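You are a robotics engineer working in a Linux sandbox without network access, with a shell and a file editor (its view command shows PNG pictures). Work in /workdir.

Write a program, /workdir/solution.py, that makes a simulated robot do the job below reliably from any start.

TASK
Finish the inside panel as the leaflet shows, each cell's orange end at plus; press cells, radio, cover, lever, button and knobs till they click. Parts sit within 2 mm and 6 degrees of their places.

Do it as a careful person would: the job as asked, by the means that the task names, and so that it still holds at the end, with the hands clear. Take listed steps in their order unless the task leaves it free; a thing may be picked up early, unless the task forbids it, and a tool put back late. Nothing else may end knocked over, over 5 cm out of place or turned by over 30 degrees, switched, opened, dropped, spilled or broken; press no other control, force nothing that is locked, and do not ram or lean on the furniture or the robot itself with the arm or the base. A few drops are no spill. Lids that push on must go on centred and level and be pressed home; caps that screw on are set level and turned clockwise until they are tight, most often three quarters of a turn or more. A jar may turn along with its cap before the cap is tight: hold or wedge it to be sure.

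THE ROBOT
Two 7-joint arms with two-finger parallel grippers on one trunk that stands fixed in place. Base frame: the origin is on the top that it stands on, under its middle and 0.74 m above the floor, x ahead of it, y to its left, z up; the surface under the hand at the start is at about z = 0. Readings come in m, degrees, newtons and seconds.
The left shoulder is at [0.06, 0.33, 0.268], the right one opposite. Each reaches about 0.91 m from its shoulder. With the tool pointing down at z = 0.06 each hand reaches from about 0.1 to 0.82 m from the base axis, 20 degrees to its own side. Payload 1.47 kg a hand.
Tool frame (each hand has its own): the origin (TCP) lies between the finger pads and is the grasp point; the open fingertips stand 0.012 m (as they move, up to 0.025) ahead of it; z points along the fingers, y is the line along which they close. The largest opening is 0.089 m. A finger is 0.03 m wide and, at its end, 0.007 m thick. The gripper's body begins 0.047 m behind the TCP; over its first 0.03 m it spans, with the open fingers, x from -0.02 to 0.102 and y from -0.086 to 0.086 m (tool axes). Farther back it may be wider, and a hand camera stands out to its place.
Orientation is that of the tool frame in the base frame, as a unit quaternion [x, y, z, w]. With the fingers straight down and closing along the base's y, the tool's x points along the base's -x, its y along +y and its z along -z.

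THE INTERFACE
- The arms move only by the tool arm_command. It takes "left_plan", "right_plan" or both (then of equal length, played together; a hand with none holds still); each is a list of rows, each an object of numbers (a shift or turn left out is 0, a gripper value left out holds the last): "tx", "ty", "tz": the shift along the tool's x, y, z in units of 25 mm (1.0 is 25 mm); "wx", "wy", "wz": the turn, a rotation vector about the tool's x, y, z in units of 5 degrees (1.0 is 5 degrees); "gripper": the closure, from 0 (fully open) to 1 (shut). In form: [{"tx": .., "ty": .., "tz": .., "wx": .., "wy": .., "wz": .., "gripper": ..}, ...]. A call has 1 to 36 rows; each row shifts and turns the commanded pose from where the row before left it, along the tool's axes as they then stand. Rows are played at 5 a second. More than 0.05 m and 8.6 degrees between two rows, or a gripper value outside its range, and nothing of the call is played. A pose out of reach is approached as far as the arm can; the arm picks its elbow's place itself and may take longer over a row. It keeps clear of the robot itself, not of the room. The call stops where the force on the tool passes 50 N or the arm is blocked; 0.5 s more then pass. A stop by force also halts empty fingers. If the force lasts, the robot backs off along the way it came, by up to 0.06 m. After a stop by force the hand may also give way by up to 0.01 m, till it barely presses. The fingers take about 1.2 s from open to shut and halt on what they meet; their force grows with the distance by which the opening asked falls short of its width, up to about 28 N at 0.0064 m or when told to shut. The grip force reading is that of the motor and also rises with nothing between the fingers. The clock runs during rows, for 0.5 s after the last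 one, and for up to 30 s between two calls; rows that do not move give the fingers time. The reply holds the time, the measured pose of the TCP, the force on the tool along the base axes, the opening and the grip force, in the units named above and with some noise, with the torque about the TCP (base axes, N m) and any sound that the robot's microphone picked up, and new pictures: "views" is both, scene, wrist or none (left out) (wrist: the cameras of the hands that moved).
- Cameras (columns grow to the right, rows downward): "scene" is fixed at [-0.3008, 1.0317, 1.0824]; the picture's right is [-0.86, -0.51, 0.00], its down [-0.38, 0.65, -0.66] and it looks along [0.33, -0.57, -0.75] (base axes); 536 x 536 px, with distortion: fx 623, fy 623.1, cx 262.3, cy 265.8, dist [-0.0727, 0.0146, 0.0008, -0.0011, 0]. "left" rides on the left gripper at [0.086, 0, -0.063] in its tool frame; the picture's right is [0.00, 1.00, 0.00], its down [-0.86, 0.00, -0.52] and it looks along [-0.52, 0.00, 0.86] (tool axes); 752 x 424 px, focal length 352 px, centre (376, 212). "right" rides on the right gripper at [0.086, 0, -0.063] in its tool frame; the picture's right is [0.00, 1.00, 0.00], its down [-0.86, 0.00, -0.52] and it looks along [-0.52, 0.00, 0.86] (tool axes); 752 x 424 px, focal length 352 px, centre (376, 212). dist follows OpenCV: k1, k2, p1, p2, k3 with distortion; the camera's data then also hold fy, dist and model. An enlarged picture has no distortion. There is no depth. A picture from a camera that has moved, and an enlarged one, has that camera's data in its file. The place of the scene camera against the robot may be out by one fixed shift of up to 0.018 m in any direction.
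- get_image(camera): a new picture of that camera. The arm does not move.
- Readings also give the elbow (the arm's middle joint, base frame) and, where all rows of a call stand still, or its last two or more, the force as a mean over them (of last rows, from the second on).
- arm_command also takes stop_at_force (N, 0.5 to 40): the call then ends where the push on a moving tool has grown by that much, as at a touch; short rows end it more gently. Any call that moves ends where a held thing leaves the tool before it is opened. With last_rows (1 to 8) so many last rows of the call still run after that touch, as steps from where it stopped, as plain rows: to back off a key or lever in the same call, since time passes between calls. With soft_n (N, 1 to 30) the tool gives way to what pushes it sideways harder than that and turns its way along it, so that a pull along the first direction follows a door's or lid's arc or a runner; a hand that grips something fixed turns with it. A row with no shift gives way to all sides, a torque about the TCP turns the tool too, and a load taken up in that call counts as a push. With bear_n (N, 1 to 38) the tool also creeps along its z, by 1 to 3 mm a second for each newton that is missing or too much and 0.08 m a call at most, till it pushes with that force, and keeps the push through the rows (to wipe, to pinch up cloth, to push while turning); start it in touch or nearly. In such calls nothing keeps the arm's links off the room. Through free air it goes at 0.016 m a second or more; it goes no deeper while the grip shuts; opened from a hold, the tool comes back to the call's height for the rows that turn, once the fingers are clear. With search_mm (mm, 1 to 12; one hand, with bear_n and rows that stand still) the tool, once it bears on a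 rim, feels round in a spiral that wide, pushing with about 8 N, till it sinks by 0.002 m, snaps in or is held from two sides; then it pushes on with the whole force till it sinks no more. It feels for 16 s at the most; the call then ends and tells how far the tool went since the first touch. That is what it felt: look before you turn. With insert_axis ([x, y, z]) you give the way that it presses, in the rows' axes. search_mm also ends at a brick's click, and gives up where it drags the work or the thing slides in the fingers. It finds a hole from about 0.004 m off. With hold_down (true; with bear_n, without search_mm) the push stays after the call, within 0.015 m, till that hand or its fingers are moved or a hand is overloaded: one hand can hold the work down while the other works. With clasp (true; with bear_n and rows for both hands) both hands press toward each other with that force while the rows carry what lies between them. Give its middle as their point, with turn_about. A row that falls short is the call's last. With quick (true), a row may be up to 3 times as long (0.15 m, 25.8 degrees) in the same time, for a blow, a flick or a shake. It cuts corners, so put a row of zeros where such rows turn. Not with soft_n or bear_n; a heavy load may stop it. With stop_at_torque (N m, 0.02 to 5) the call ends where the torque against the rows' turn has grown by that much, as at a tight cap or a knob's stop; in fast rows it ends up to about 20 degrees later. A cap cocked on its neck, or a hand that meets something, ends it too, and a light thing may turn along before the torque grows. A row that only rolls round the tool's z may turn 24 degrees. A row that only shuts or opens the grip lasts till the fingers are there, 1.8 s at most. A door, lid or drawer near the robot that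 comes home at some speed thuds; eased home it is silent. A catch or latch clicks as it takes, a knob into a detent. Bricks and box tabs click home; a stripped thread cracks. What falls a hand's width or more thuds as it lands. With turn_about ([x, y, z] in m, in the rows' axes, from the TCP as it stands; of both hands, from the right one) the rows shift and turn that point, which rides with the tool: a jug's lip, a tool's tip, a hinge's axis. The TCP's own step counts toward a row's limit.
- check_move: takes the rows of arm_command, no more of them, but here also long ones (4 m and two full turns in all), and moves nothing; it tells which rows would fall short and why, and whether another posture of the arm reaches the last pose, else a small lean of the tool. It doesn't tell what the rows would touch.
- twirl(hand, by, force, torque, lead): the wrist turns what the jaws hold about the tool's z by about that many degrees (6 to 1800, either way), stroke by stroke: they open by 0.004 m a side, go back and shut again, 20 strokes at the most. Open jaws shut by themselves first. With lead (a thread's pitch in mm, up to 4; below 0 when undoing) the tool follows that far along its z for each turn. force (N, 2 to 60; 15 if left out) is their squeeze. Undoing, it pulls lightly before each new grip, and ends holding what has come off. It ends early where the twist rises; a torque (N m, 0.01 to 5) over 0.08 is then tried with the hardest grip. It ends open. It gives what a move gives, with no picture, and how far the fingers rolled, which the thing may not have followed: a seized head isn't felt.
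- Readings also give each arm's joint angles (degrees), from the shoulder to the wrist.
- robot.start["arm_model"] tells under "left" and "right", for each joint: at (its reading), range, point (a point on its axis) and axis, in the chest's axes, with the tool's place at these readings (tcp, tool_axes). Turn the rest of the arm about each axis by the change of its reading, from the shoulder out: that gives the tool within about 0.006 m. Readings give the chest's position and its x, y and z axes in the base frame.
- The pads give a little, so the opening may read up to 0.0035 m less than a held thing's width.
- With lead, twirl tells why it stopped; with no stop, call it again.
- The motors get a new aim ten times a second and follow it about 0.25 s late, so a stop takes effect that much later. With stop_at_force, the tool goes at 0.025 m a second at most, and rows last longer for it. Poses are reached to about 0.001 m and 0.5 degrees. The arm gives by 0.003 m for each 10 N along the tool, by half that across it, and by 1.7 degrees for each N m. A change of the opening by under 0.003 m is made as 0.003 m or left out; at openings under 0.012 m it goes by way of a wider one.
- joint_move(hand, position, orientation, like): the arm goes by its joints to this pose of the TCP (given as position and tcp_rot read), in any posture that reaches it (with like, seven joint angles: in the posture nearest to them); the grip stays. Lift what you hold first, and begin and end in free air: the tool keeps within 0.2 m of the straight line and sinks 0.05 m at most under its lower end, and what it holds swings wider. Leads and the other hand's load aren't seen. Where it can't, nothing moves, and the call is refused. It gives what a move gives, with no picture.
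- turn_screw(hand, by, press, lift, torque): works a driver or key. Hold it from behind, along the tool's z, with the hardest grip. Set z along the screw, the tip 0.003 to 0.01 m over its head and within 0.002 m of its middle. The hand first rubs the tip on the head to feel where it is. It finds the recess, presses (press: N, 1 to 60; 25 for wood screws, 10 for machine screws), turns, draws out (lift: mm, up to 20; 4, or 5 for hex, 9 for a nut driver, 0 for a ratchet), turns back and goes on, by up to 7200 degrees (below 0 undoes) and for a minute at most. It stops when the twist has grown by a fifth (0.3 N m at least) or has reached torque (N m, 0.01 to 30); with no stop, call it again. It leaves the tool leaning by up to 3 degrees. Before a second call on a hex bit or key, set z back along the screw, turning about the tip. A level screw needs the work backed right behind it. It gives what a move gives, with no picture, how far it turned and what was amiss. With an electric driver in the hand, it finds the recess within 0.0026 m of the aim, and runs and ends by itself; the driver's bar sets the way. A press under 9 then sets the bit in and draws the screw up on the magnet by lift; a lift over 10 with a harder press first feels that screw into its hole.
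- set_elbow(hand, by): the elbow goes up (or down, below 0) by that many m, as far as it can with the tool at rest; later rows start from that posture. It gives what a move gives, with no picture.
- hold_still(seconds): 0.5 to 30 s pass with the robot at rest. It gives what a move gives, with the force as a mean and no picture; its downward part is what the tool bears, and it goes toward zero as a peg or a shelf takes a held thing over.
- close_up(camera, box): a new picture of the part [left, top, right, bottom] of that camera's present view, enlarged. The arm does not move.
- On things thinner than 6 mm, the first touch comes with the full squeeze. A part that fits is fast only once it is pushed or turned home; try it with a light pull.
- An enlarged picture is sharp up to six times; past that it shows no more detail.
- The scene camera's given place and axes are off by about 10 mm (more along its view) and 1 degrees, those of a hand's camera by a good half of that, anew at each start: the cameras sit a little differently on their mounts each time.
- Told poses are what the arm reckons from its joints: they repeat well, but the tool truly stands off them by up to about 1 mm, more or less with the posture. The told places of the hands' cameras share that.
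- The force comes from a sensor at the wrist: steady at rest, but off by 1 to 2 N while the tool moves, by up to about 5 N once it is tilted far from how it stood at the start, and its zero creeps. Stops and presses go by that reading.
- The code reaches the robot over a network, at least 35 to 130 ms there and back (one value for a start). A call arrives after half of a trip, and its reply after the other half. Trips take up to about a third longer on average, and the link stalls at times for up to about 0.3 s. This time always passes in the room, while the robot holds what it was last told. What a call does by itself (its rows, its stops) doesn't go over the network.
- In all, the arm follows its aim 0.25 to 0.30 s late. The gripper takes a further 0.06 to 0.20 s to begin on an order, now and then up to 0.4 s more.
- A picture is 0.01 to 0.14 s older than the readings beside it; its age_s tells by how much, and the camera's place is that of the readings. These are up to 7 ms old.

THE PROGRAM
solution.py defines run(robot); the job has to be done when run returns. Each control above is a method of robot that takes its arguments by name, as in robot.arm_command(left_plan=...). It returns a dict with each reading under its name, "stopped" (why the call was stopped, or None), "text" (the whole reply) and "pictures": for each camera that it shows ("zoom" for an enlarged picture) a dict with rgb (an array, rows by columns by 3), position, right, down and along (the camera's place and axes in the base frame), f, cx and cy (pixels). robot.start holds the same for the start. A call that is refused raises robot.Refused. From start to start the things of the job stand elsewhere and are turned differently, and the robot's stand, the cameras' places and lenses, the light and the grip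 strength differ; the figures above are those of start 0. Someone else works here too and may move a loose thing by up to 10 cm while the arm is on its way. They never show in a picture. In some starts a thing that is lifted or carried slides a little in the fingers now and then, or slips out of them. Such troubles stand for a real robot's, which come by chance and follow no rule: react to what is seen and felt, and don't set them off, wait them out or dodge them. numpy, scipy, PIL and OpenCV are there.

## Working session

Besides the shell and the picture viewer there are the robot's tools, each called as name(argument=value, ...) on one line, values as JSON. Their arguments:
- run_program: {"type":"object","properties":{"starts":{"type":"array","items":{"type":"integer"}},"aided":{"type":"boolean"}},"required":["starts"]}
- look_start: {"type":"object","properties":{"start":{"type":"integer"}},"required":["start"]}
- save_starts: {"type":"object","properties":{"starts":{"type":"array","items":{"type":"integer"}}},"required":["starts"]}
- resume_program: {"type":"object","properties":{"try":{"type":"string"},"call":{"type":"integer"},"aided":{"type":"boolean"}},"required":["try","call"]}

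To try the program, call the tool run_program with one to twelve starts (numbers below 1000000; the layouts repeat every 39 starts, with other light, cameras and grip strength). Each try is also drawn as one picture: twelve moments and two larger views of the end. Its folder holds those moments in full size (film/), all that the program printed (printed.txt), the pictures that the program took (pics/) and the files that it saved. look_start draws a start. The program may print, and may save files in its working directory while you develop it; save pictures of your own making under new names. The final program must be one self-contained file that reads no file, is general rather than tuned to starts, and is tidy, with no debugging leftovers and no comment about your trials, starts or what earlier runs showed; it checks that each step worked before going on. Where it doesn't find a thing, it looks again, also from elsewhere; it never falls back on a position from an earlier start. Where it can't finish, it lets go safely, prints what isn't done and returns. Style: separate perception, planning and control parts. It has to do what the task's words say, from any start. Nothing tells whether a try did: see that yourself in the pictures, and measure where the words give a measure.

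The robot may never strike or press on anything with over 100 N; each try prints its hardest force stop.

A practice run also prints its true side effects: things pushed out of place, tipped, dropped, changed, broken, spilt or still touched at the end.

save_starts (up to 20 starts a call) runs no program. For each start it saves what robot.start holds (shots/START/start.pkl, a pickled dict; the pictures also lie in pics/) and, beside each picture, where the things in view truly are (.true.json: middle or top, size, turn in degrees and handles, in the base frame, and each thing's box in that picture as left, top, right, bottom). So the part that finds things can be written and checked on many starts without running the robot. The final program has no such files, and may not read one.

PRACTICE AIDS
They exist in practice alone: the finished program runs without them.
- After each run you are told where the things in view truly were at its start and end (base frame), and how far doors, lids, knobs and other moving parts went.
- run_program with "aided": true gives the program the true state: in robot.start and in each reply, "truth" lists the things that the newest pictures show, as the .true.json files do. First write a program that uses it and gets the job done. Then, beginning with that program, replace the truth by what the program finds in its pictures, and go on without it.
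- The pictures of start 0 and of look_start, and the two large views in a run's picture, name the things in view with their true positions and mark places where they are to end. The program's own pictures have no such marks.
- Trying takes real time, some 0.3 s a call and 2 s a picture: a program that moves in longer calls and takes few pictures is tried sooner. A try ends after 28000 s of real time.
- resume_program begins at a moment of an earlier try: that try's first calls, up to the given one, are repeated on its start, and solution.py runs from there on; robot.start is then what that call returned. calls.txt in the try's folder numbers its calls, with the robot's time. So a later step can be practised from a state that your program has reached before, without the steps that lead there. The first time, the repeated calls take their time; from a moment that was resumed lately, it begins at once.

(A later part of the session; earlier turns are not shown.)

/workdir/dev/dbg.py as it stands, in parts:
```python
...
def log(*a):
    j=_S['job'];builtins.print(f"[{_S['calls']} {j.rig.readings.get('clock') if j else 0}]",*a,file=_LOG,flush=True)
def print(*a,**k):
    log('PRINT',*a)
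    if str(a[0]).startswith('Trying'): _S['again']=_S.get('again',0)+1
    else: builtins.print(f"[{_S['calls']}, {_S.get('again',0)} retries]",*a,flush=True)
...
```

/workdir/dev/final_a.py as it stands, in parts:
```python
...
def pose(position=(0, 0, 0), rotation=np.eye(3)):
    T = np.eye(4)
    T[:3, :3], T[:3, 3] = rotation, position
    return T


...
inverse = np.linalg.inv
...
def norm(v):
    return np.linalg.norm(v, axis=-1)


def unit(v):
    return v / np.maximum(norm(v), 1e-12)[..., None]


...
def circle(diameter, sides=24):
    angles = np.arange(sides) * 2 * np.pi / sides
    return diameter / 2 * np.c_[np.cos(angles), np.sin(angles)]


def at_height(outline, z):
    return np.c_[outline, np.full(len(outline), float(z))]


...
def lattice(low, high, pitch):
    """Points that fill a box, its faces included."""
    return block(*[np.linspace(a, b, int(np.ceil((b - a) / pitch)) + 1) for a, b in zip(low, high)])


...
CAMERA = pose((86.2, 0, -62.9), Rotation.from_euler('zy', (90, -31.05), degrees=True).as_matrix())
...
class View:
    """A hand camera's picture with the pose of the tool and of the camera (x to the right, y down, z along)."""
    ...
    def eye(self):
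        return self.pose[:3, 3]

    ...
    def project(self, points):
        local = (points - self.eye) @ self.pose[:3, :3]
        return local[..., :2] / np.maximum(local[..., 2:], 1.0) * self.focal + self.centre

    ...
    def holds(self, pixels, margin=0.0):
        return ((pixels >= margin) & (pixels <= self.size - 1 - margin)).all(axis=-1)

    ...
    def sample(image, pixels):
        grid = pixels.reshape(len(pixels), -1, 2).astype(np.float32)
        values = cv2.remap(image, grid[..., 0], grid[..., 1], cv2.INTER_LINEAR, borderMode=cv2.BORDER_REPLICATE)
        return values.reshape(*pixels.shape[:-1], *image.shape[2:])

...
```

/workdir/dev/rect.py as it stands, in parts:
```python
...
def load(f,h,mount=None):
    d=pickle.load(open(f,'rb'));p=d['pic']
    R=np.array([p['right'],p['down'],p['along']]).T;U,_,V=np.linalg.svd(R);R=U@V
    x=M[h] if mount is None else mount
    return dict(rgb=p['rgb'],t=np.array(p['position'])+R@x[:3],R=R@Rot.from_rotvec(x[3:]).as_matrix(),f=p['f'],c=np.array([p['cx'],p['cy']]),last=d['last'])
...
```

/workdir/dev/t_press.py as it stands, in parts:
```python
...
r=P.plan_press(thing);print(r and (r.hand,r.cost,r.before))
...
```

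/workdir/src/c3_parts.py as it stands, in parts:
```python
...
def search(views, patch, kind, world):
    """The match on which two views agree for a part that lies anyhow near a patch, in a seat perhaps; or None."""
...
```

```bash
cd /workdir && sed -n 1,75p runs/035_start259/calls.txt | tr '\n' ';' | cut -c1-2200; echo; ls runs/035_start259/pics | grep png | head -30 | tr '\n' ' '; cat dev/dbg.py
```

```text
1 1.0 s arm_command;2 2.2 s arm_command;3 4.5 s joint_move;4 7.6 s joint_move;5 11.5 s joint_move;6 11.6 s get_image;7 13.0 s arm_command;8 13.1 s get_image;9 14.7 s arm_command;10 14.8 s get_image;11 16.4 s arm_command;12 16.4 s get_image;13 20.7 s arm_command;14 22.7 s joint_move;15 22.8 s get_image;16 24.7 s joint_move;17 24.7 s get_image;18 26.6 s joint_move;19 26.6 s get_image;20 28.9 s joint_move;21 30.3 s joint_move;22 30.3 s get_image;23 32.8 s arm_command;24 32.8 s get_image;25 34.4 s arm_command;26 34.5 s get_image;27 36.1 s arm_command;28 36.1 s get_image;29 40.4 s arm_command;30 42.4 s joint_move;31 42.4 s get_image;32 44.5 s joint_move;33 44.5 s get_image;34 47.2 s joint_move;35 47.2 s get_image;36 60.3 s joint_move;37 63.3 s joint_move;38 66.4 s joint_move;39 68.6 s joint_move;40 68.7 s get_image;41 70.7 s joint_move;42 70.8 s get_image;43 72.7 s joint_move;44 72.8 s get_image;45 74.5 s joint_move;46 74.5 s get_image;47 76.0 s joint_move;48 78.2 s joint_move;49 78.2 s get_image;50 80.7 s joint_move;51 80.8 s get_image;52 82.8 s joint_move;53 82.9 s get_image;54 84.9 s joint_move;55 85.0 s get_image;56 94.5 s joint_move;57 97.4 s joint_move;58 100.0 s joint_move;59 100.1 s close_up;60 114.0 s joint_move;61 116.3 s joint_move;62 116.3 s close_up;63 129.7 s joint_move;64 130.7 s joint_move;65 130.8 s close_up;66 164.8 s joint_move;67 164.9 s close_up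;68 171.8 s joint_move;69 171.8 s close_up;70 186.1 s joint_move;71 186.1 s close_up;72 190.9 s joint_move;73 190.9 s close_up;74 196.8 s joint_move;75 196.8 s close_up;

000_left.png 000_right.png 000_scene.png 007_left.png 010_left.png 012_left.png 014_left.png 018_left.png 020_left.png 023_left.png 026_right.png 029_right.png 031_right.png 033_right.png 037_right.png 039_right.png 042_right.png 049_left.png 051_left.png 054_left.png 056_left.png 060_right.png 062_right.png 064_right.png 067_right.png 073_zoom.png 077_zoom.png 081_zoom.png 084_zoom.png 086_zoom.png # ---- debugging hooks (dev only) ----
import pickle,time,builtins,traceback,os
np.set_printoptions(precision=1,suppress=True,linewidth=200,legacy='1.25')
_LOG=open('log.txt','w');_S={'n':0,'job':None,'calls':0}
def log(*a):
    j=_S['job'];builtins.print(f"[{_S['calls']} {j.rig.readings.get('clock') if j else 0}]",*a,file=_LOG,flush=True)
def print(*a,**k):
    log('PRINT',*a)
    if str(a[0]).startswith('Trying'): _S['again']=_S.get('again',0)+1
    else: builtins.print(f"[{_S['calls']}, {_S.get('again',0)} retries]",*a,flush=True)
_SH={k.name:k.shape for k in STEPS}|dict(HOUSING=HOUSING,FIXTURE=FIXTURE,EASEL=EASEL,PARTS_BOARD=PARTS_BOARD,CELL_BOARD=CELL_BOARD,MAST=MAST,ARM_FOOT=ARM_FOOT,POCKET_WALLS=POCKET_WALLS,PEGS=PEGS,AHEAD=AHEAD)
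_KD={k.name:k for k in STEPS}
def _nm(s): return next((k for k,v in _SH.items() if v is s),None)
def _draw(view,shape,T,im=None,col=(0,255,0)):
    if im is None: im=(255*(view.rgb/255.)**.6).astype(np.uint8)[:,:,::-1].copy()
    i,rim=shape.seen_from(carry(inverse(T),view.eye));P=carry(T,shape.points[i]);P=P[~view.blocked(P)]
    for u in view.project(P).round().astype(int):
        if 0<=u[0]<im.shape[1] and 0<=u[1]<im.shape[0]: im[u[1],u[0]]=col
    return im
def _save(tag,view,items,extra=None):
    im=None
    for (shape,T),c in zip(items,((0,255,0),(0,0,255),(255,0,255))): im=_draw(view,shape,T,im,c)
    if im is None: im=(255*(view.rgb/255.)**.6).astype(np.uint8)[:,:,::-1].copy()
    name=f"v{_S['calls']:04d}_{tag}".replace(' ','_');cv2.imwrite(name+'.jpg',im,[1,92])
    bl=[(_nm(s) or ('finger',float(s.high[1])),T) for s,T in view.blockers]
    pickle.dump(dict(rgb=cv2.imencode('.png',view.rgb)[1],tool=view.tool,pose=view.pose,focal=view.focal,centre=view.centre,blockers=bl,foreign=None if view.foreign is None else cv2.imencode('.png',np.nan_to_num(view.foreign*200,nan=255).astype(np.uint8))[1],taken=None if view.taken is None else cv2.imencode('.png',view.taken.astype(np.uint8))[1],items=[(_nm(s),T) for s,T in items],state=_state(),extra=extra),open(name+'.pkl','wb'))
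def _state():
    j=_S['job'];W=j.world
    return dict(things=[('patch',t.pose,t.size,t.hues,t.looks,t.shape.high-t.shape.low,t.suspect and t.suspect.name,t.stray) if isinstance(t,Patch) else (_nm(t.shape),t.pose,t.seat,t.leaning,t.proud) for t in W.things],table=W.table,
        loads={h:l and (l.kind.name,l.in_tool,l.width,l.sound) for h,l in W.loads.items()},mounts=j.rig.mounts,ms=j.scout.mount_support,postures=dict(W.postures),gaps=dict(W.gaps),surveys=j.scout.surveys,refused=j.planner.refused)
def _restore(W,s):
    W.things=[]
    for t in s['things']:
        if t[0]=='patch': p=Patch(t[1],t[5][:2],t[3]);p.looks=t[4];p.suspect,p.stray=(_KD.get(t[6]),t[7]) if len(t)>7 else (None,False);W.things.append(p)
        else: W.things.append(Thing(_SH[t[0]],t[1],_KD.get(t[0]),*t[2:]))
    W.table=s['table'];W.loads={h:l and Load(_KD[l[0]],*l[1:]) for h,l in s['loads'].items()}
def _wrap(owner,name,after=None,before=None):
    f=getattr(owner,name) if owner else globals()[name]
    def g(*a,**k):
        if before: before(*a,**k)
        t=time.process_time();r=f(*a,**k)
        if after: after(r,time.process_time()-t,*a,**k)
        return r
    setattr(owner,name,g) if owner else globals().__setitem__(name,g)
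_note=Rig.note
def _n(s,reply):
    _note(s,reply)
    if _S['job']: _S['calls']+=1
Rig.note=_n
_call=Rig.call
def _c(s,control,aims=(),**a):
    try: r=_call(s,control,aims,**a)
    except Setback as e: log('  !!',control,e);raise
    if control in('get_image','close_up'): return r
    h=a.get('hand') or ('left' if 'left_plan' in a else 'right');rows=a.get(h+'_plan',[])
    what=control if control!='arm_command' else (f"grip {rows[0]['gripper']:.2f}" if 'gripper' in rows[0] else f"rows{len(rows)} "+' '.join(f'{k}={v}' for k,v in a.items() if not k.endswith('plan') and k!='insert_axis'))
    log('   ',h[0],what,'p',s.tool(h)[:3,3],'e',s.tool(h)[:3,3]-s.aims[h][:3,3],'gap',round(s.world.gaps[h],1),'F',s.force(h),(r['stopped'] or '')[:(90 if 'stop_at_force' not in a else 18)],r.get('heard') or '',(r['stopped'] or '')[90:300] if 'search_mm' in a or 'stop_at_force' not in a else '')
    return r
Rig.call=_c
def _cs(r,t,*a):
    _S['calls']+=CHECKS_COUNT
    if not r: log('  cannot slide')
CHECKS_COUNT=1
_wrap(Rig,'can_slide',_cs)
def _st(st): return None if st is None else f"{st.hand} cost {st.cost:.1f} tilt {tilt_of(-st.tool[:3,2]):.0f} w {st.grip.width:.1f} open {st.opened:.0f} short {st.short} grip {untwist(st.grip.tool)}"
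for _name in('plan_take','plan_put','plan_set_down','plan_press','plan_look'):
    _wrap(Planner,_name,lambda r,t,*a,_name=_name,**k:log(' ',_name,f'{t:.0f}s',_st(r)))
_wrap(Planner,'plan_exchange',lambda r,t,*a:log('  plan_exchange',f'{t:.0f}s',r and (_st(r[0]),_st(r[1]),r[0].part[:3,3])))
_wrap(None,'find_mount',lambda r,t,*a:log('  mount',untwist(inverse(CAMERA)@r[0]),round(r[1],2)))
_wrap(Scout,'survey',lambda r,t,s,*a,**k:(log('SURVEY',f'{t:.0f}s',[(_nm(x.shape),x.pose[:2,3].round().tolist()) for x in s.world.furniture[3:]],[(p.pose[:2,3].round().tolist(),p.size.round().tolist()) for p in s.world.patches])))
def _rec(r,t,view,patch,kinds,furn):
    log('  recognise',f'{t:.0f}s',patch.pose[:2,3],patch.size,[k.name for k in kinds],'->',r and (r.kind.name,round(r.quality,2),r.leaning,carry(r.pose,r.kind.shape.middle),round(float(tilt_of(r.pose[:3,2]))),r.kind.badge and round(float(badge_evidence(view,r.kind,r.pose)),1)))
    _save('rec_'+(r.kind.name if r else 'none'),view,[(r.kind.shape,r.pose)] if r else [],dict(patch=(patch.pose,patch.size,patch.hues),kinds=[k.name for k in kinds]))
_wrap(None,'recognise',_rec)
def _sea(r,t,views,patch,kind,world):
    log('  search',f'{t:.0f}s',patch.pose[:3,3],patch.size,kind.name,'->',r and (round(r.quality,2),carry(r.pose,r.kind.shape.middle),round(float(tilt_of(r.pose[:3,2]))),kind.badge and [round(float(badge_evidence(v,kind,r.pose)),1) for v in views]))
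    for k,v in enumerate(views): _save(f'sea{k}_'+kind.name,v,[(kind.shape,r.pose)] if r else [],dict(patch=(patch.pose,patch.size,patch.hues,patch.stray,len(patch.looks)),kind=kind.name))
_wrap(None,'search',_sea)
_wrap(Scout,'look_round',lambda r,t,s,h,p:log('  look round',p in s.world.things,[(q.pose[:2,3].round().tolist(),q.size.round().tolist()) for q in s.world.patches if q.stray]))
def _conf(r,t,view,thing):
    m=match(view,thing.kind,thing.pose if r is None else r,(.1,)*6,.3)
    log('  confirm',thing.kind.name,None if r is None else untwist(inverse(shift(*thing.middle))@r@inverse(thing.pose)@shift(*thing.middle)),round(m.quality,2),r is not None and carry(r,thing.shape.middle));_save('pre_'+thing.kind.name,view,[(thing.shape,thing.pose if r is None else r)],dict(pose=thing.pose,leaning=thing.leaning))
_wrap(None,'confirm',_conf)
def _inh(r,t,view,tool,load,slack=1):
    f=fit_shape([(view,load.kind.shape)],tool@r,(.05,)*6,reach=.3);c=shift(z=20)
    log('  in hand',load.kind.name,untwist(inverse(c)@r@inverse(load.in_tool)@c),'sup',round(f.support,2),round(f.outline,2));_save('in_'+load.kind.name,view,[(load.kind.shape,tool@r)],dict(tool=tool,in_tool=load.in_tool,width=load.width,slack=slack))
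_wrap(None,'find_in_hand',_inh)
def _sock(r,t,views,housing,seat,base=None):
    f=[round(fit_shape([(v,HOUSING)],r[0],(.02,)*6,reach=.3).support,2) for v in views]
    log('  socket housing moved',untwist(inverse(housing@seat)@r[0]@seat),'sup',f,'base',untwist(inverse(r[0]@seat)@r[1]),'at',r[1][:3,3])
    for k,v in enumerate(views): _save(f'sock{k}',v,[(HOUSING,r[0])],dict(housing=housing,seat=seat))
_wrap(None,'find_socket',_sock)
_wrap(Fitter,'lower',lambda r,t,*a:log('  lowered to',round(r,2)))
_wrap(Fitter,'press',lambda r,t,s,thing:log('  pressed; clicks',s.rig.clicks-s.earlier_clicks))
def _adv(s,kind):
    log('ADVANCE',kind.name);pickle.dump(_state(),open(f"s{_S['calls']:04d}.pkl",'wb'))
_wrap(Job,'advance',before=_adv)
_init=Job.__init__
def _i(s,robot):
    if RESUME and 'arm_model' not in robot.start: robot.start.update({k:v for k,v in pickle.load(open('/workdir/shots/0/start.pkl','rb')).items() if k not in robot.start})
    _init(s,robot);_S['job']=s
Job.__init__=_i
RESUME=None
if os.path.exists('/workdir/dev/resume.txt'):
    RESUME=open('/workdir/dev/resume.txt').read().strip() or None
if RESUME:
    def _gb(s):
        st=pickle.load(open(RESUME,'rb'));_restore(s.world,st);s.rig.mounts=st['mounts'];s.scout.mount_support=st['ms'];s.scout.surveys=st['surveys'];_S['calls']=int(RESUME[-8:-4])
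    Job.get_bearings=_gb
_run=run
def run(robot):
    t=time.time()
    try: _run(robot)
    except BaseException: log(traceback.format_exc());raise
    finally: print('end clock',_S['job'].rig.readings.get('clock'),'cpu',round(time.process_time()),'wall',round(time.time()-t))
```

```bash
cd /workdir && cat dev/lib.py | head -60; cat > /tmp/t.py <<'E'
import cv2,numpy as np
d='runs/035_start259/pics/'
fs=['007_left','010_left','012_left','014_left','026_right','029_right','031_right','033_right','018_left','020_left','037_right','039_right']
t=[cv2.putText(cv2.resize(cv2.imread(d+f+'.png'),(376,212),interpolation=cv2.INTER_AREA),f,(4,16),0,.5,(0,255,255),1) for f in fs]
cv2.imwrite('dev/m1.png',np.vstack([np.hstack(t[i:i+4]) for i in range(0,12,4)]))
E
python3 /tmp/t.py
```

```text
import pickle,glob,sys,os,time
for _f in sorted(glob.glob('/workdir/src/*.py')): exec(compile(open(_f).read(),_f,'exec'))
np.set_printoptions(precision=2,suppress=True,linewidth=170)
def loadp(f): return pickle.load(open(f,'rb'))
def draw(view,shape,T,im=None,col=(0,255,0),sc=1,gamma=.7):
    if im is None:
        im=(255*(view.rgb/255.)**gamma).astype(np.uint8)[:,:,::-1].copy()
        if sc!=1: im=cv2.resize(im,None,fx=sc,fy=sc,interpolation=cv2.INTER_CUBIC)
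    i,rim=shape.seen_from(carry(inverse(T),view.eye));P=carry(T,shape.points[i]);P=P[~view.blocked(P)]
    for u in (view.project(P)+.5)*sc-.5:
        u=np.round(u).astype(int)
        if 0<=u[0]<im.shape[1] and 0<=u[1]<im.shape[0]: im[u[1],u[0]]=col
    return im
def tile(ims,cols,out='/workdir/dev/m1.png'):
    H=max(i.shape[0] for i in ims);W=max(i.shape[1] for i in ims);rows=-(-len(ims)//cols)
    M=np.zeros((rows*H,cols*W,3),np.uint8)
    for k,im in enumerate(ims): M[k//cols*H:k//cols*H+im.shape[0],k%cols*W:k%cols*W+im.shape[1]]=im
    cv2.imwrite(out,M)
def label(im,t): cv2.putText(im,str(t),(3,14),0,.45,(0,255,255),1);return im
def vload(f):
    d=loadp(f if f.endswith('pkl') else glob.glob(f+'*.pkl')[0]);v=View.__new__(View)
    v.tool,v.pose,v.focal,v.centre,v.rgb=d['tool'],d['pose'],d['focal'],d['centre'],d['rgb'];v.size=np.array(v.rgb.shape[1::-1])
    v.hand=d['hand'];v.readings=d['readings']
    v.blockers=[(finger_shape(round(1000*d['readings'][v.hand+'_finger_gap'])),v.tool)];return v
def refine(fn,p,V,Ts,fixed=(),rounds=4,spread=(1,1,1,.25,.25,.25),first=2.5):
    p=dict(p);S=fn(p);keys=[k for k in p if k not in fixed]
    def merit(S,sg):
        tot=0;n=0
        for v,T in zip(V,Ts):
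            e=edge_evidence(v,S,T,T,1.2,900)
            if e: tot+=(e[2]*np.exp(-.5*(e[1]/np.hypot(sg,.5*e[3])[:,None])**2)).max(1).mean();n+=1
        return tot/n
    for r in range(rounds):
        Ts=[fit_shape([(v,S)],T,spread,frame=T@shift(*S.middle),reach=first if r==0 else .8).pose for v,T in zip(V,Ts)]
        for k in keys:
            st=[.5,.25,.12,.06][r];sg=[.25,.15,.1,.08][r]
            c=[p[k]+d*st for d in((0,-1,1,-2,2)+((-3,3,-4,4,-6,6) if r==0 else ())) if p[k]+d*st>0 or p[k]<=0]
            m=[merit(fn({**p,k:x}),sg) for x in c];m[0]+=.0015
            p[k]=c[int(np.argmax(m))]
        S=fn(p)
    print({k:round(v,2) for k,v in p.items()},round(merit(S,.1),2));print('   ',[untwist(T).round(1).tolist() for T in Ts])
    return [draw(v,S,T,gamma=.55) for v,T in zip(V,Ts)]
def sload(n):
    d=loadp(glob.glob(f'/workdir/runs/*_start{n}/survey.pkl')[-1])
    for r in d['recs']+d['cal']:
        for p in [r['pic']]+[z['pic'] for z in r.get('zooms',[])]: p['rgb']=cv2.imdecode(p['rgb'],1)
    return d
SURVEYS=[39,43,45,47,48,50,52,57,61,64,69,70,73,76]
def survey(n):
    d=sload(n);M=loadp('/workdir/dev/mounts.pkl')[n];W=World(d['start']);views=[];T={}
    for r in d['recs']:
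        v=View(r['pic'],r['tcp'],M[r['hand']]);v.hand=r['hand'];v.gap=r['gap'];v.postures=r['postures'];views.append(v);v.blockers=[(finger_shape(round(r['gap'])),v.tool)]
        v.zooms=[]
        for z in r['zooms']:
            w=View(z['pic'],r['tcp'],M[r['hand']]);w.name=z['name'];w.middle=z['middle'];w.blockers=[(finger_shape(round(r['gap'])),w.tool)];v.zooms.append(w)
        for t in r['truth']: T[t['name'],tuple(np.round(t.get('centre',[0])[:2],2))]=t
    return W,views,list(T.values())
def _dbg():
    s=open('/workdir/dev/dbg.py').read();g=globals()
    exec(s[s.index('_SH='):s.index('def _draw')],g);exec(s[s.index('def _restore'):s.index('def _wrap')],g)
```

View /workdir/dev/m1.png

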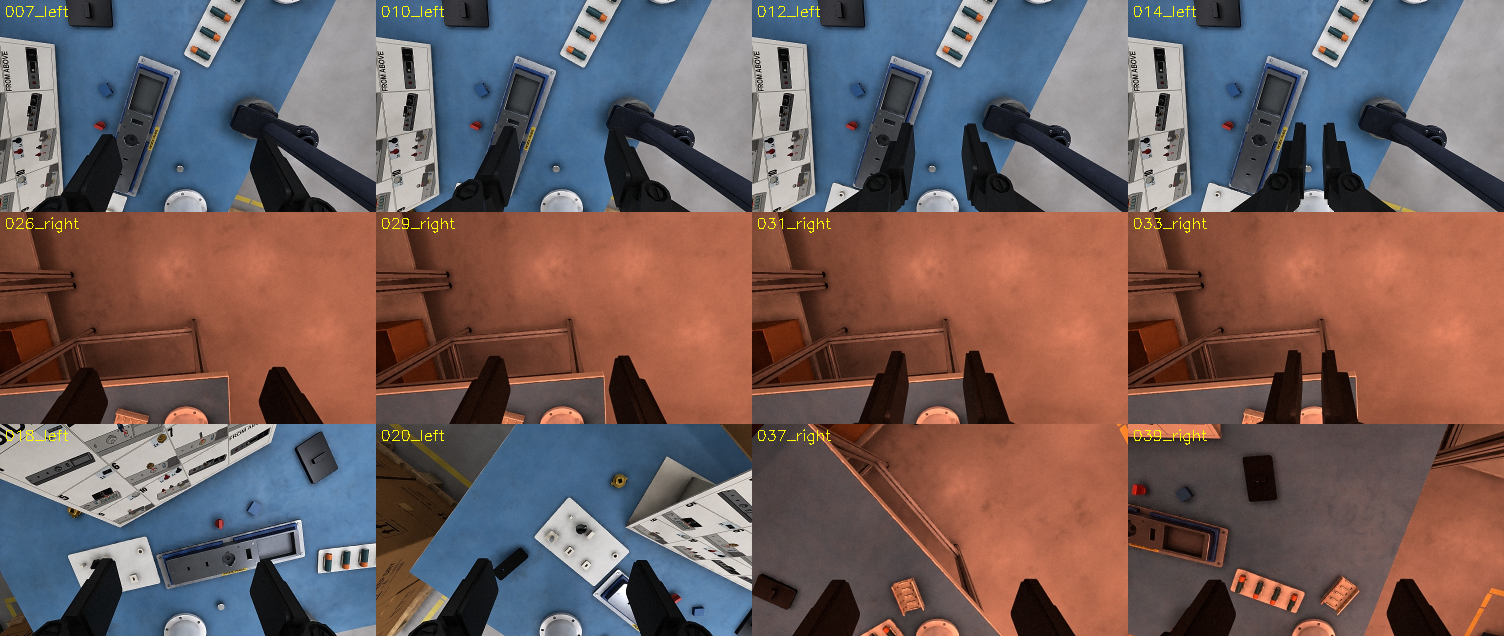

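```bash
cd /workdir && cat > /tmp/t.py <<'E'
import cv2,numpy as np,glob,os
fs=[f for f in sorted(glob.glob('runs/035_start259/pics/*right.png'))]
sel=fs[:1]+fs[6::3]
print(len(fs))
sel=sel[:7]+['runs/035_start259/pics/000_left.png']
t=[cv2.putText(cv2.resize(cv2.imread(f),(376,212),interpolation=cv2.INTER_AREA),os.path.basename(f),(4,16),0,.5,(0,255,255),1) for f in sel]
cv2.imwrite('dev/m1.png',np.vstack([np.hstack(t[i:i+4]) for i in range(0,8,4)]))
E
python3 /tmp/t.py; ls shots | wc -l; ls -d runs/*/pics/000_right.png | wc -l; du -sh runs; df -h /workdir | tail -1
```

```text
20
39
73
6.6G	runs
/dev/vda        252G  8.2G   73G  11% /Traceback (most recent call last):
  File "/tmp/t.py", line 7, in <module>
    cv2.imwrite('dev/m1.png',np.vstack([np.hstack(t[i:i+4]) for i in range(0,8,4)]))
                             ~~~~~~~~~^^^^^^^^^^^^^^^^^^^^^^^^^^^^^^^^^^^^^^^^^^^^^
    return _nx.concatenate(arrs, 0, dtype=dtype, casting=casting)
           ~~~~~~~~~~~~~~~^^^^^^^^^^^^^^^^^^^^^^^^^^^^^^^^^^^^^^^
ValueError: all the input array dimensions except for the concatenation axis must match exactly, but along dimension 1, the array at index 0 has size 1504 and the array at index 1 has size 1128
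```

View /workdir/dev/m1.png

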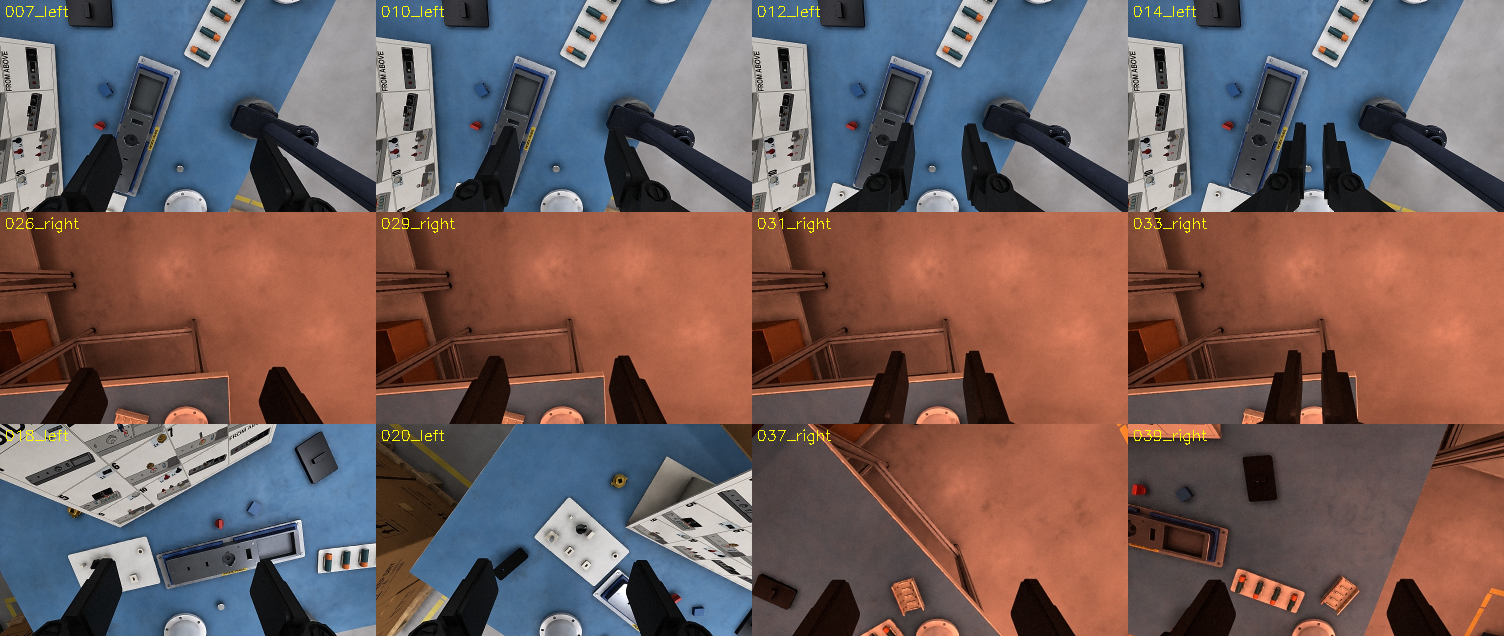

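```bash
cd /workdir && cat > /tmp/t.py <<'E'
import cv2,numpy as np,glob,os
fs=[f for f in sorted(glob.glob('runs/035_start259/pics/*right.png'))]
sel=(fs[:1]+fs[7::2])[:7]+['runs/035_start259/pics/000_left.png']
t=[cv2.putText(cv2.resize(cv2.imread(f),(376,212),interpolation=cv2.INTER_AREA),os.path.basename(f),(4,16),0,.5,(0,255,255),1) for f in sel]
t+= [t[0]*0]*(8-len(t))
cv2.imwrite('dev/m1.png',np.vstack([np.hstack(t[i:i+4]) for i in range(0,8,4)]))
E
python3 /tmp/t.py
```

```text
(no output)
```

View /workdir/dev/m1.png

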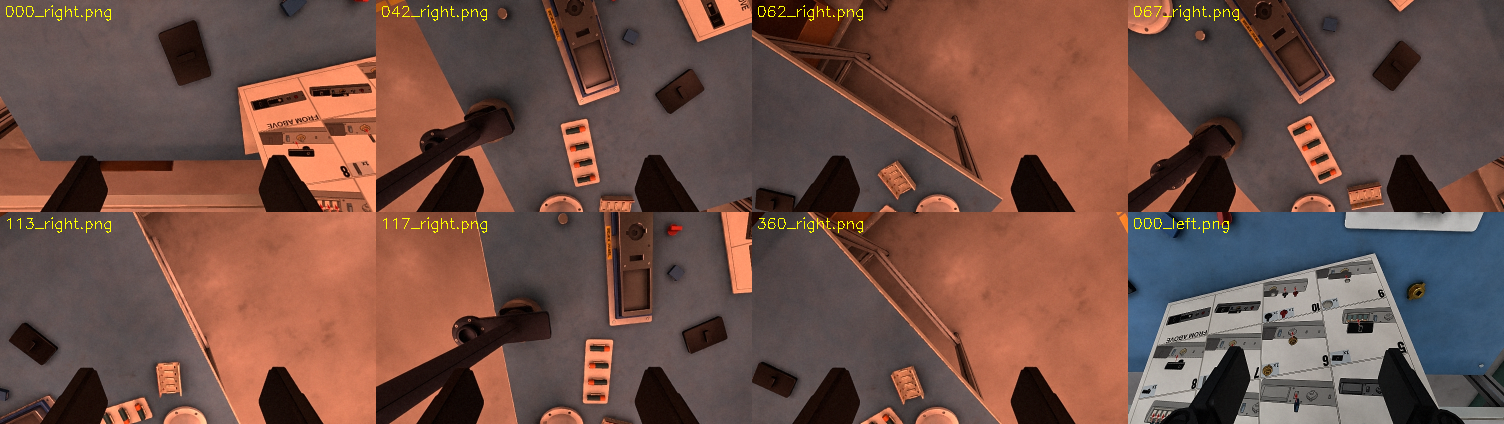

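```bash
cd /workdir && cat > dev/t_cast.py <<'E'
exec(open('/workdir/dev/lib.py').read())
import json
def pview(f,mount=CAMERA):
    j=json.load(open(f));j['rgb']=cv2.imread(f[:-5]+'.png')[:,:,::-1].copy()
    R=Rotation.from_matrix(np.array([j[k] for k in('right','down','along')]).T).as_matrix()
    tool=pose(np.array(j['position'])*1000,R)@inverse(CAMERA)
    return View(j,tool[:3,3],mount)
if __name__=='__main__':
  out=[]
  for d in sorted(glob.glob('runs/03[1-5]_*')):
    for hand,sy in(('left',1),('right',-1)):
        foot=[];mat=[]
        for f in sorted(glob.glob(f'{d}/pics/0[0-4]*_{hand}.json'))[1:]:
            v=pview(f)
            if abs(v.eye[2]-440)>15: continue
            F=np.array([60,330*sy,0])
            # foot position from camera geometry
            F=v.eye*[1,1,0]+unit(v.pose[:3,2]*[1,1,0])*420
            ring=np.r_[at_height(circle(112,40),12),at_height(circle(120,40),12)]+F
            px=v.project(ring);ok=v.holds(px,2)&(norm(ring-v.eye)<norm(F+[0,0,12]-v.eye)-10)
            foot+=list(v.sample(v.rgb.astype(np.float32),px[ok])) if ok.any() else []
            P=lattice((100,-350,0),(450,350,0),10);px=v.project(P);ok=v.holds(px,2)&(px[:,1]<250)
            mat+=list(v.sample(v.rgb.astype(np.float32),px[ok])) if ok.any() else []
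        if not foot or not mat: continue
        fo=np.median(foot,0);m=np.median(mat,0)
        M=np.array([[-1,1,1/3],[0,-2,1/3],[1,1,1/3]])
        out.append(np.r_[np.log(fo+8)@M,np.log(m+8)@M,fo,m,len(foot)])
        c=out[-1]
        if abs(c[0])>.13 or abs(c[1])>.1 or '259' in d: print(d[5:],hand,c)
  out=np.array(out);print(len(out));print(np.percentile(out,[0,2,10,50,90,98,100],axis=0))
E
OMP_NUM_THREADS=1 python3 dev/t_cast.py
```

```text
031_start166 left [  0.2   -0.08   5.28   0.76  -0.21   4.87 168.08 193.91 206.5   78.16 132.37 177.04 224.  ]
031_start172 right [  0.48  -0.04   4.69   0.56  -0.06   4.84  77.09 102.45 129.47  86.41 120.81 157.84 224.  ]
032_start182 right [  0.16   0.04   5.1    0.74  -0.06   4.41 144.03 153.39 169.76  48.2   75.82 109.27 224.  ]
032_start184 right [  0.19  -0.02   4.8    0.65  -0.11   4.25 101.88 113.87 124.45  41.84  64.92  87.32 224.  ]
032_start185 right [  0.07   0.1    5.48   0.69   0.01   4.89 229.18 224.89 245.34  86.75 124.69 179.98 224.  ]
032_start193 left [  0.31   0.04   4.66   0.58  -0.09   4.8   83.48  96.7  116.7   81.26 116.9  151.58 224.  ]
032_start193 right [  0.13   0.02   4.95   0.58  -0.09   4.56 124.56 132.61 143.68  62.23  90.4  118.05 224.  ]
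034_start238 right [  0.14   0.02   5.15   0.66  -0.09   4.59 153.59 162.86 177.22  61.72  93.73 127.34 224.  ]
034_start248 left [  0.73  -0.09   4.33   0.64  -0.07   4.73  43.63  70.07  99.35  73.73 108.41 146.86 224.  ]
035_start255 right [  0.5   -0.07   4.35   0.52  -0.12   4.44  51.45  70.89  89.92  56.27  80.35 100.16 224.  ]
035_start259 left [  0.02   0.02   5.14   0.62  -0.08   4.76 161.2  160.91 164.23  76.08 111.64 148.42 256.  ]
035_start259 right [ -0.71   0.23   4.95  -0.18   0.14   4.37 202.32 123.37  95.12  80.71  67.68  66.19 224.  ]
035_start263 left [  0.15   0.04   4.67   0.58  -0.1    4.69  91.49  97.02 107.9   72.35 104.65 135.62 224.  ]
120
[[ -0.71  -0.09   4.33  -0.18  -0.21   4.25  43.63  70.07  89.92  41.84  64.92  66.19 224.  ]
 [ -0.1   -0.06   4.67   0.47  -0.16   4.38  79.52  96.82 102.6   49.58  73.57  98.89 224.  ]
 [ -0.05  -0.02   5.1    0.5   -0.14   4.47 153.28 154.11 154.03  58.77  82.28 109.23 224.  ]
 [  0.03   0.01   5.28   0.59  -0.09   4.74 186.63 187.33 192.06  75.51 110.7  143.96 224.  ]
 [  0.11   0.04   5.43   0.67  -0.05   4.91 216.67 218.34 227.    92.91 132.12 170.01 224.  ]
 [  0.42   0.07   5.51   0.72  -0.01   4.96 234.   238.6  244.29 100.47 141.23 182.14 224.  ]
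 [  0.73   0.23   5.55   0.76   0.14   5.04 252.23 247.09 246.29 105.44 152.92 193.4  288.  ]]
```

save_starts(starts=[1001,1002,1003,1004,1005,1006,1007,1008,1009,1010,1011,1012,1013,1014,1015,1016,1017,1018,1019,1020])

```text
shots/1001: start.pkl, pics/000_scene.true.json, pics/000_right.true.json, pics/000_left.true.json
shots/1002: start.pkl, pics/000_scene.true.json, pics/000_right.true.json, pics/000_left.true.json
shots/1003: start.pkl, pics/000_scene.true.json, pics/000_right.true.json, pics/000_left.true.json
shots/1004: start.pkl, pics/000_scene.true.json, pics/000_right.true.json, pics/000_left.true.json
shots/1005: start.pkl, pics/000_scene.true.json, pics/000_right.true.json, pics/000_left.true.json
shots/1006: start.pkl, pics/000_scene.true.json, pics/000_right.true.json, pics/000_left.true.json
shots/1007: start.pkl, pics/000_scene.true.json, pics/000_right.true.json, pics/000_left.true.json
shots/1008: start.pkl, pics/000_scene.true.json, pics/000_right.true.json, pics/000_left.true.json
shots/1009: start.pkl, pics/000_scene.true.json, pics/000_right.true.json, pics/000_left.true.json
shots/1010: start.pkl, pics/000_scene.true.json, pics/000_right.true.json, pics/000_left.true.json
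shots/1011: start.pkl, pics/000_scene.true.json, pics/000_right.true.json, pics/000_left.true.json
shots/1012: start.pkl, pics/000_scene.true.json, pics/000_right.true.json, pics/000_left.true.json
shots/1013: start.pkl, pics/000_scene.true.json, pics/000_right.true.json, pics/000_left.true.json
shots/1014: start.pkl, pics/000_scene.true.json, pics/000_right.true.json, pics/000_left.true.json
shots/1015: start.pkl, pics/000_scene.true.json, pics/000_right.true.json, pics/000_left.true.json
shots/1016: start.pkl, pics/000_scene.true.json, pics/000_right.true.json, pics/000_left.true.json
shots/1017: start.pkl, pics/000_scene.true.json, pics/000_right.true.json, pics/000_left.true.json
shots/1018: start.pkl, pics/000_scene.true.json, pics/000_right.true.json, pics/000_left.true.json
shots/1019: start.pkl, pics/000_scene.true.json, pics/000_right.true.json, pics/000_left.true.json
shots/1020: start.pkl, pics/000_scene.true.json, pics/000_right.true.json, pics/000_left.true.json
```

save_starts(starts=[1021,1022,1023,1024,1025,1026,1027,1028,1029,1030,1031,1032,1033,1034,1035,1036,1037,1038,1039,1040])

```text
shots/1021: start.pkl, pics/000_scene.true.json, pics/000_right.true.json, pics/000_left.true.json
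shots/1022: start.pkl, pics/000_scene.true.json, pics/000_right.true.json, pics/000_left.true.json
shots/1023: start.pkl, pics/000_scene.true.json, pics/000_right.true.json, pics/000_left.true.json
shots/1024: start.pkl, pics/000_scene.true.json, pics/000_right.true.json, pics/000_left.true.json
shots/1025: start.pkl, pics/000_scene.true.json, pics/000_right.true.json, pics/000_left.true.json
shots/1026: start.pkl, pics/000_scene.true.json, pics/000_right.true.json, pics/000_left.true.json
shots/1027: start.pkl, pics/000_scene.true.json, pics/000_right.true.json, pics/000_left.true.json
shots/1028: start.pkl, pics/000_scene.true.json, pics/000_right.true.json, pics/000_left.true.json
shots/1029: start.pkl, pics/000_scene.true.json, pics/000_right.true.json, pics/000_left.true.json
shots/1030: start.pkl, pics/000_scene.true.json, pics/000_right.true.json, pics/000_left.true.json
shots/1031: start.pkl, pics/000_scene.true.json, pics/000_right.true.json, pics/000_left.true.json
shots/1032: start.pkl, pics/000_scene.true.json, pics/000_right.true.json, pics/000_left.true.json
shots/1033: start.pkl, pics/000_scene.true.json, pics/000_right.true.json, pics/000_left.true.json
shots/1034: start.pkl, pics/000_scene.true.json, pics/000_right.true.json, pics/000_left.true.json
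shots/1035: start.pkl, pics/000_scene.true.json, pics/000_right.true.json, pics/000_left.true.json
shots/1036: start.pkl, pics/000_scene.true.json, pics/000_right.true.json, pics/000_left.true.json
shots/1037: start.pkl, pics/000_scene.true.json, pics/000_right.true.json, pics/000_left.true.json
shots/1038: start.pkl, pics/000_scene.true.json, pics/000_right.true.json, pics/000_left.true.json
shots/1039: start.pkl, pics/000_scene.true.json, pics/000_right.true.json, pics/000_left.true.json
shots/1040: start.pkl, pics/000_scene.true.json, pics/000_right.true.json, pics/000_left.true.json
```

```bash
cd /workdir && cat > /tmp/t.py <<'E'
import cv2,numpy as np,glob,os,re
items={}
for f in glob.glob('shots/*/pics/000_*t.png')+glob.glob('runs/03*/pics/000_*t.png'):
    n=int(re.search(r'(?:shots/|start)(\d+)',f).group(1));items[n,f.split('_')[-1][0]]=f
R=[]
for k,f in sorted(items.items()):
    im=cv2.imread(f)[:,:,::-1].astype(np.float32)
    L=np.log(cv2.GaussianBlur(im,(0,0),2)+8);c=L[...,2]-L[...,0];g=L[...,0]+L[...,2]-2*L[...,1];b=L.mean(2)
    hi=np.percentile(c,92);m=(c>hi-.12)&(c<hi+.05)
    noise=np.median(np.abs(im-cv2.medianBlur(im,3))[m]);noise=np.std((im-cv2.GaussianBlur(im,(0,0),1.5))[m][:,1].clip(-15,15))
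    gy,gx=np.gradient(im.mean(2));s1=np.percentile(np.hypot(gx,gy),99.7);gy,gx=np.gradient(cv2.GaussianBlur(im.mean(2),(0,0),1.5));s2=np.percentile(np.hypot(gx,gy),99.7)
    R.append((k,f,np.median(c[m]),np.median(g[m]),np.median(b[m]),noise,s1/s2))
A=np.array([r[2:] for r in R]);np.set_printoptions(precision=2,suppress=True)
print(len(A));print(np.percentile(A,[0,1,5,50,95,99,100],axis=0))
sel=[]
for col,sg in((0,1),(0,-1),(1,1),(2,1),(2,-1),(3,-1),(4,1)):
    for i in np.argsort(sg*A[:,col])[:4]: sel.append((i,col))
t=[cv2.putText(cv2.resize(cv2.imread(R[i][1]),(300,169),interpolation=cv2.INTER_AREA),f'{R[i][0]} {"cgbns"[c]}{A[i,c]:.2f}',(4,16),0,.5,(0,255,255),2) for i,c in sel]
cv2.imwrite('dev/m1.png',np.vstack([np.hstack(t[i:i+4]) for i in range(0,len(t),4)]))
E
python3 /tmp/t.py
```

```text
278
[[-0.17 -0.21  4.35  0.69  1.58]
 [ 0.48 -0.17  4.41  0.77  1.67]
 [ 0.52 -0.15  4.5   0.93  1.73]
 [ 0.63 -0.1   4.75  1.5   2.22]
 [ 0.75 -0.06  4.99  2.37  2.85]
 [ 0.79 -0.03  5.07  2.5   3.07]
 [ 0.81  0.14  5.14  2.63  3.16]]
```

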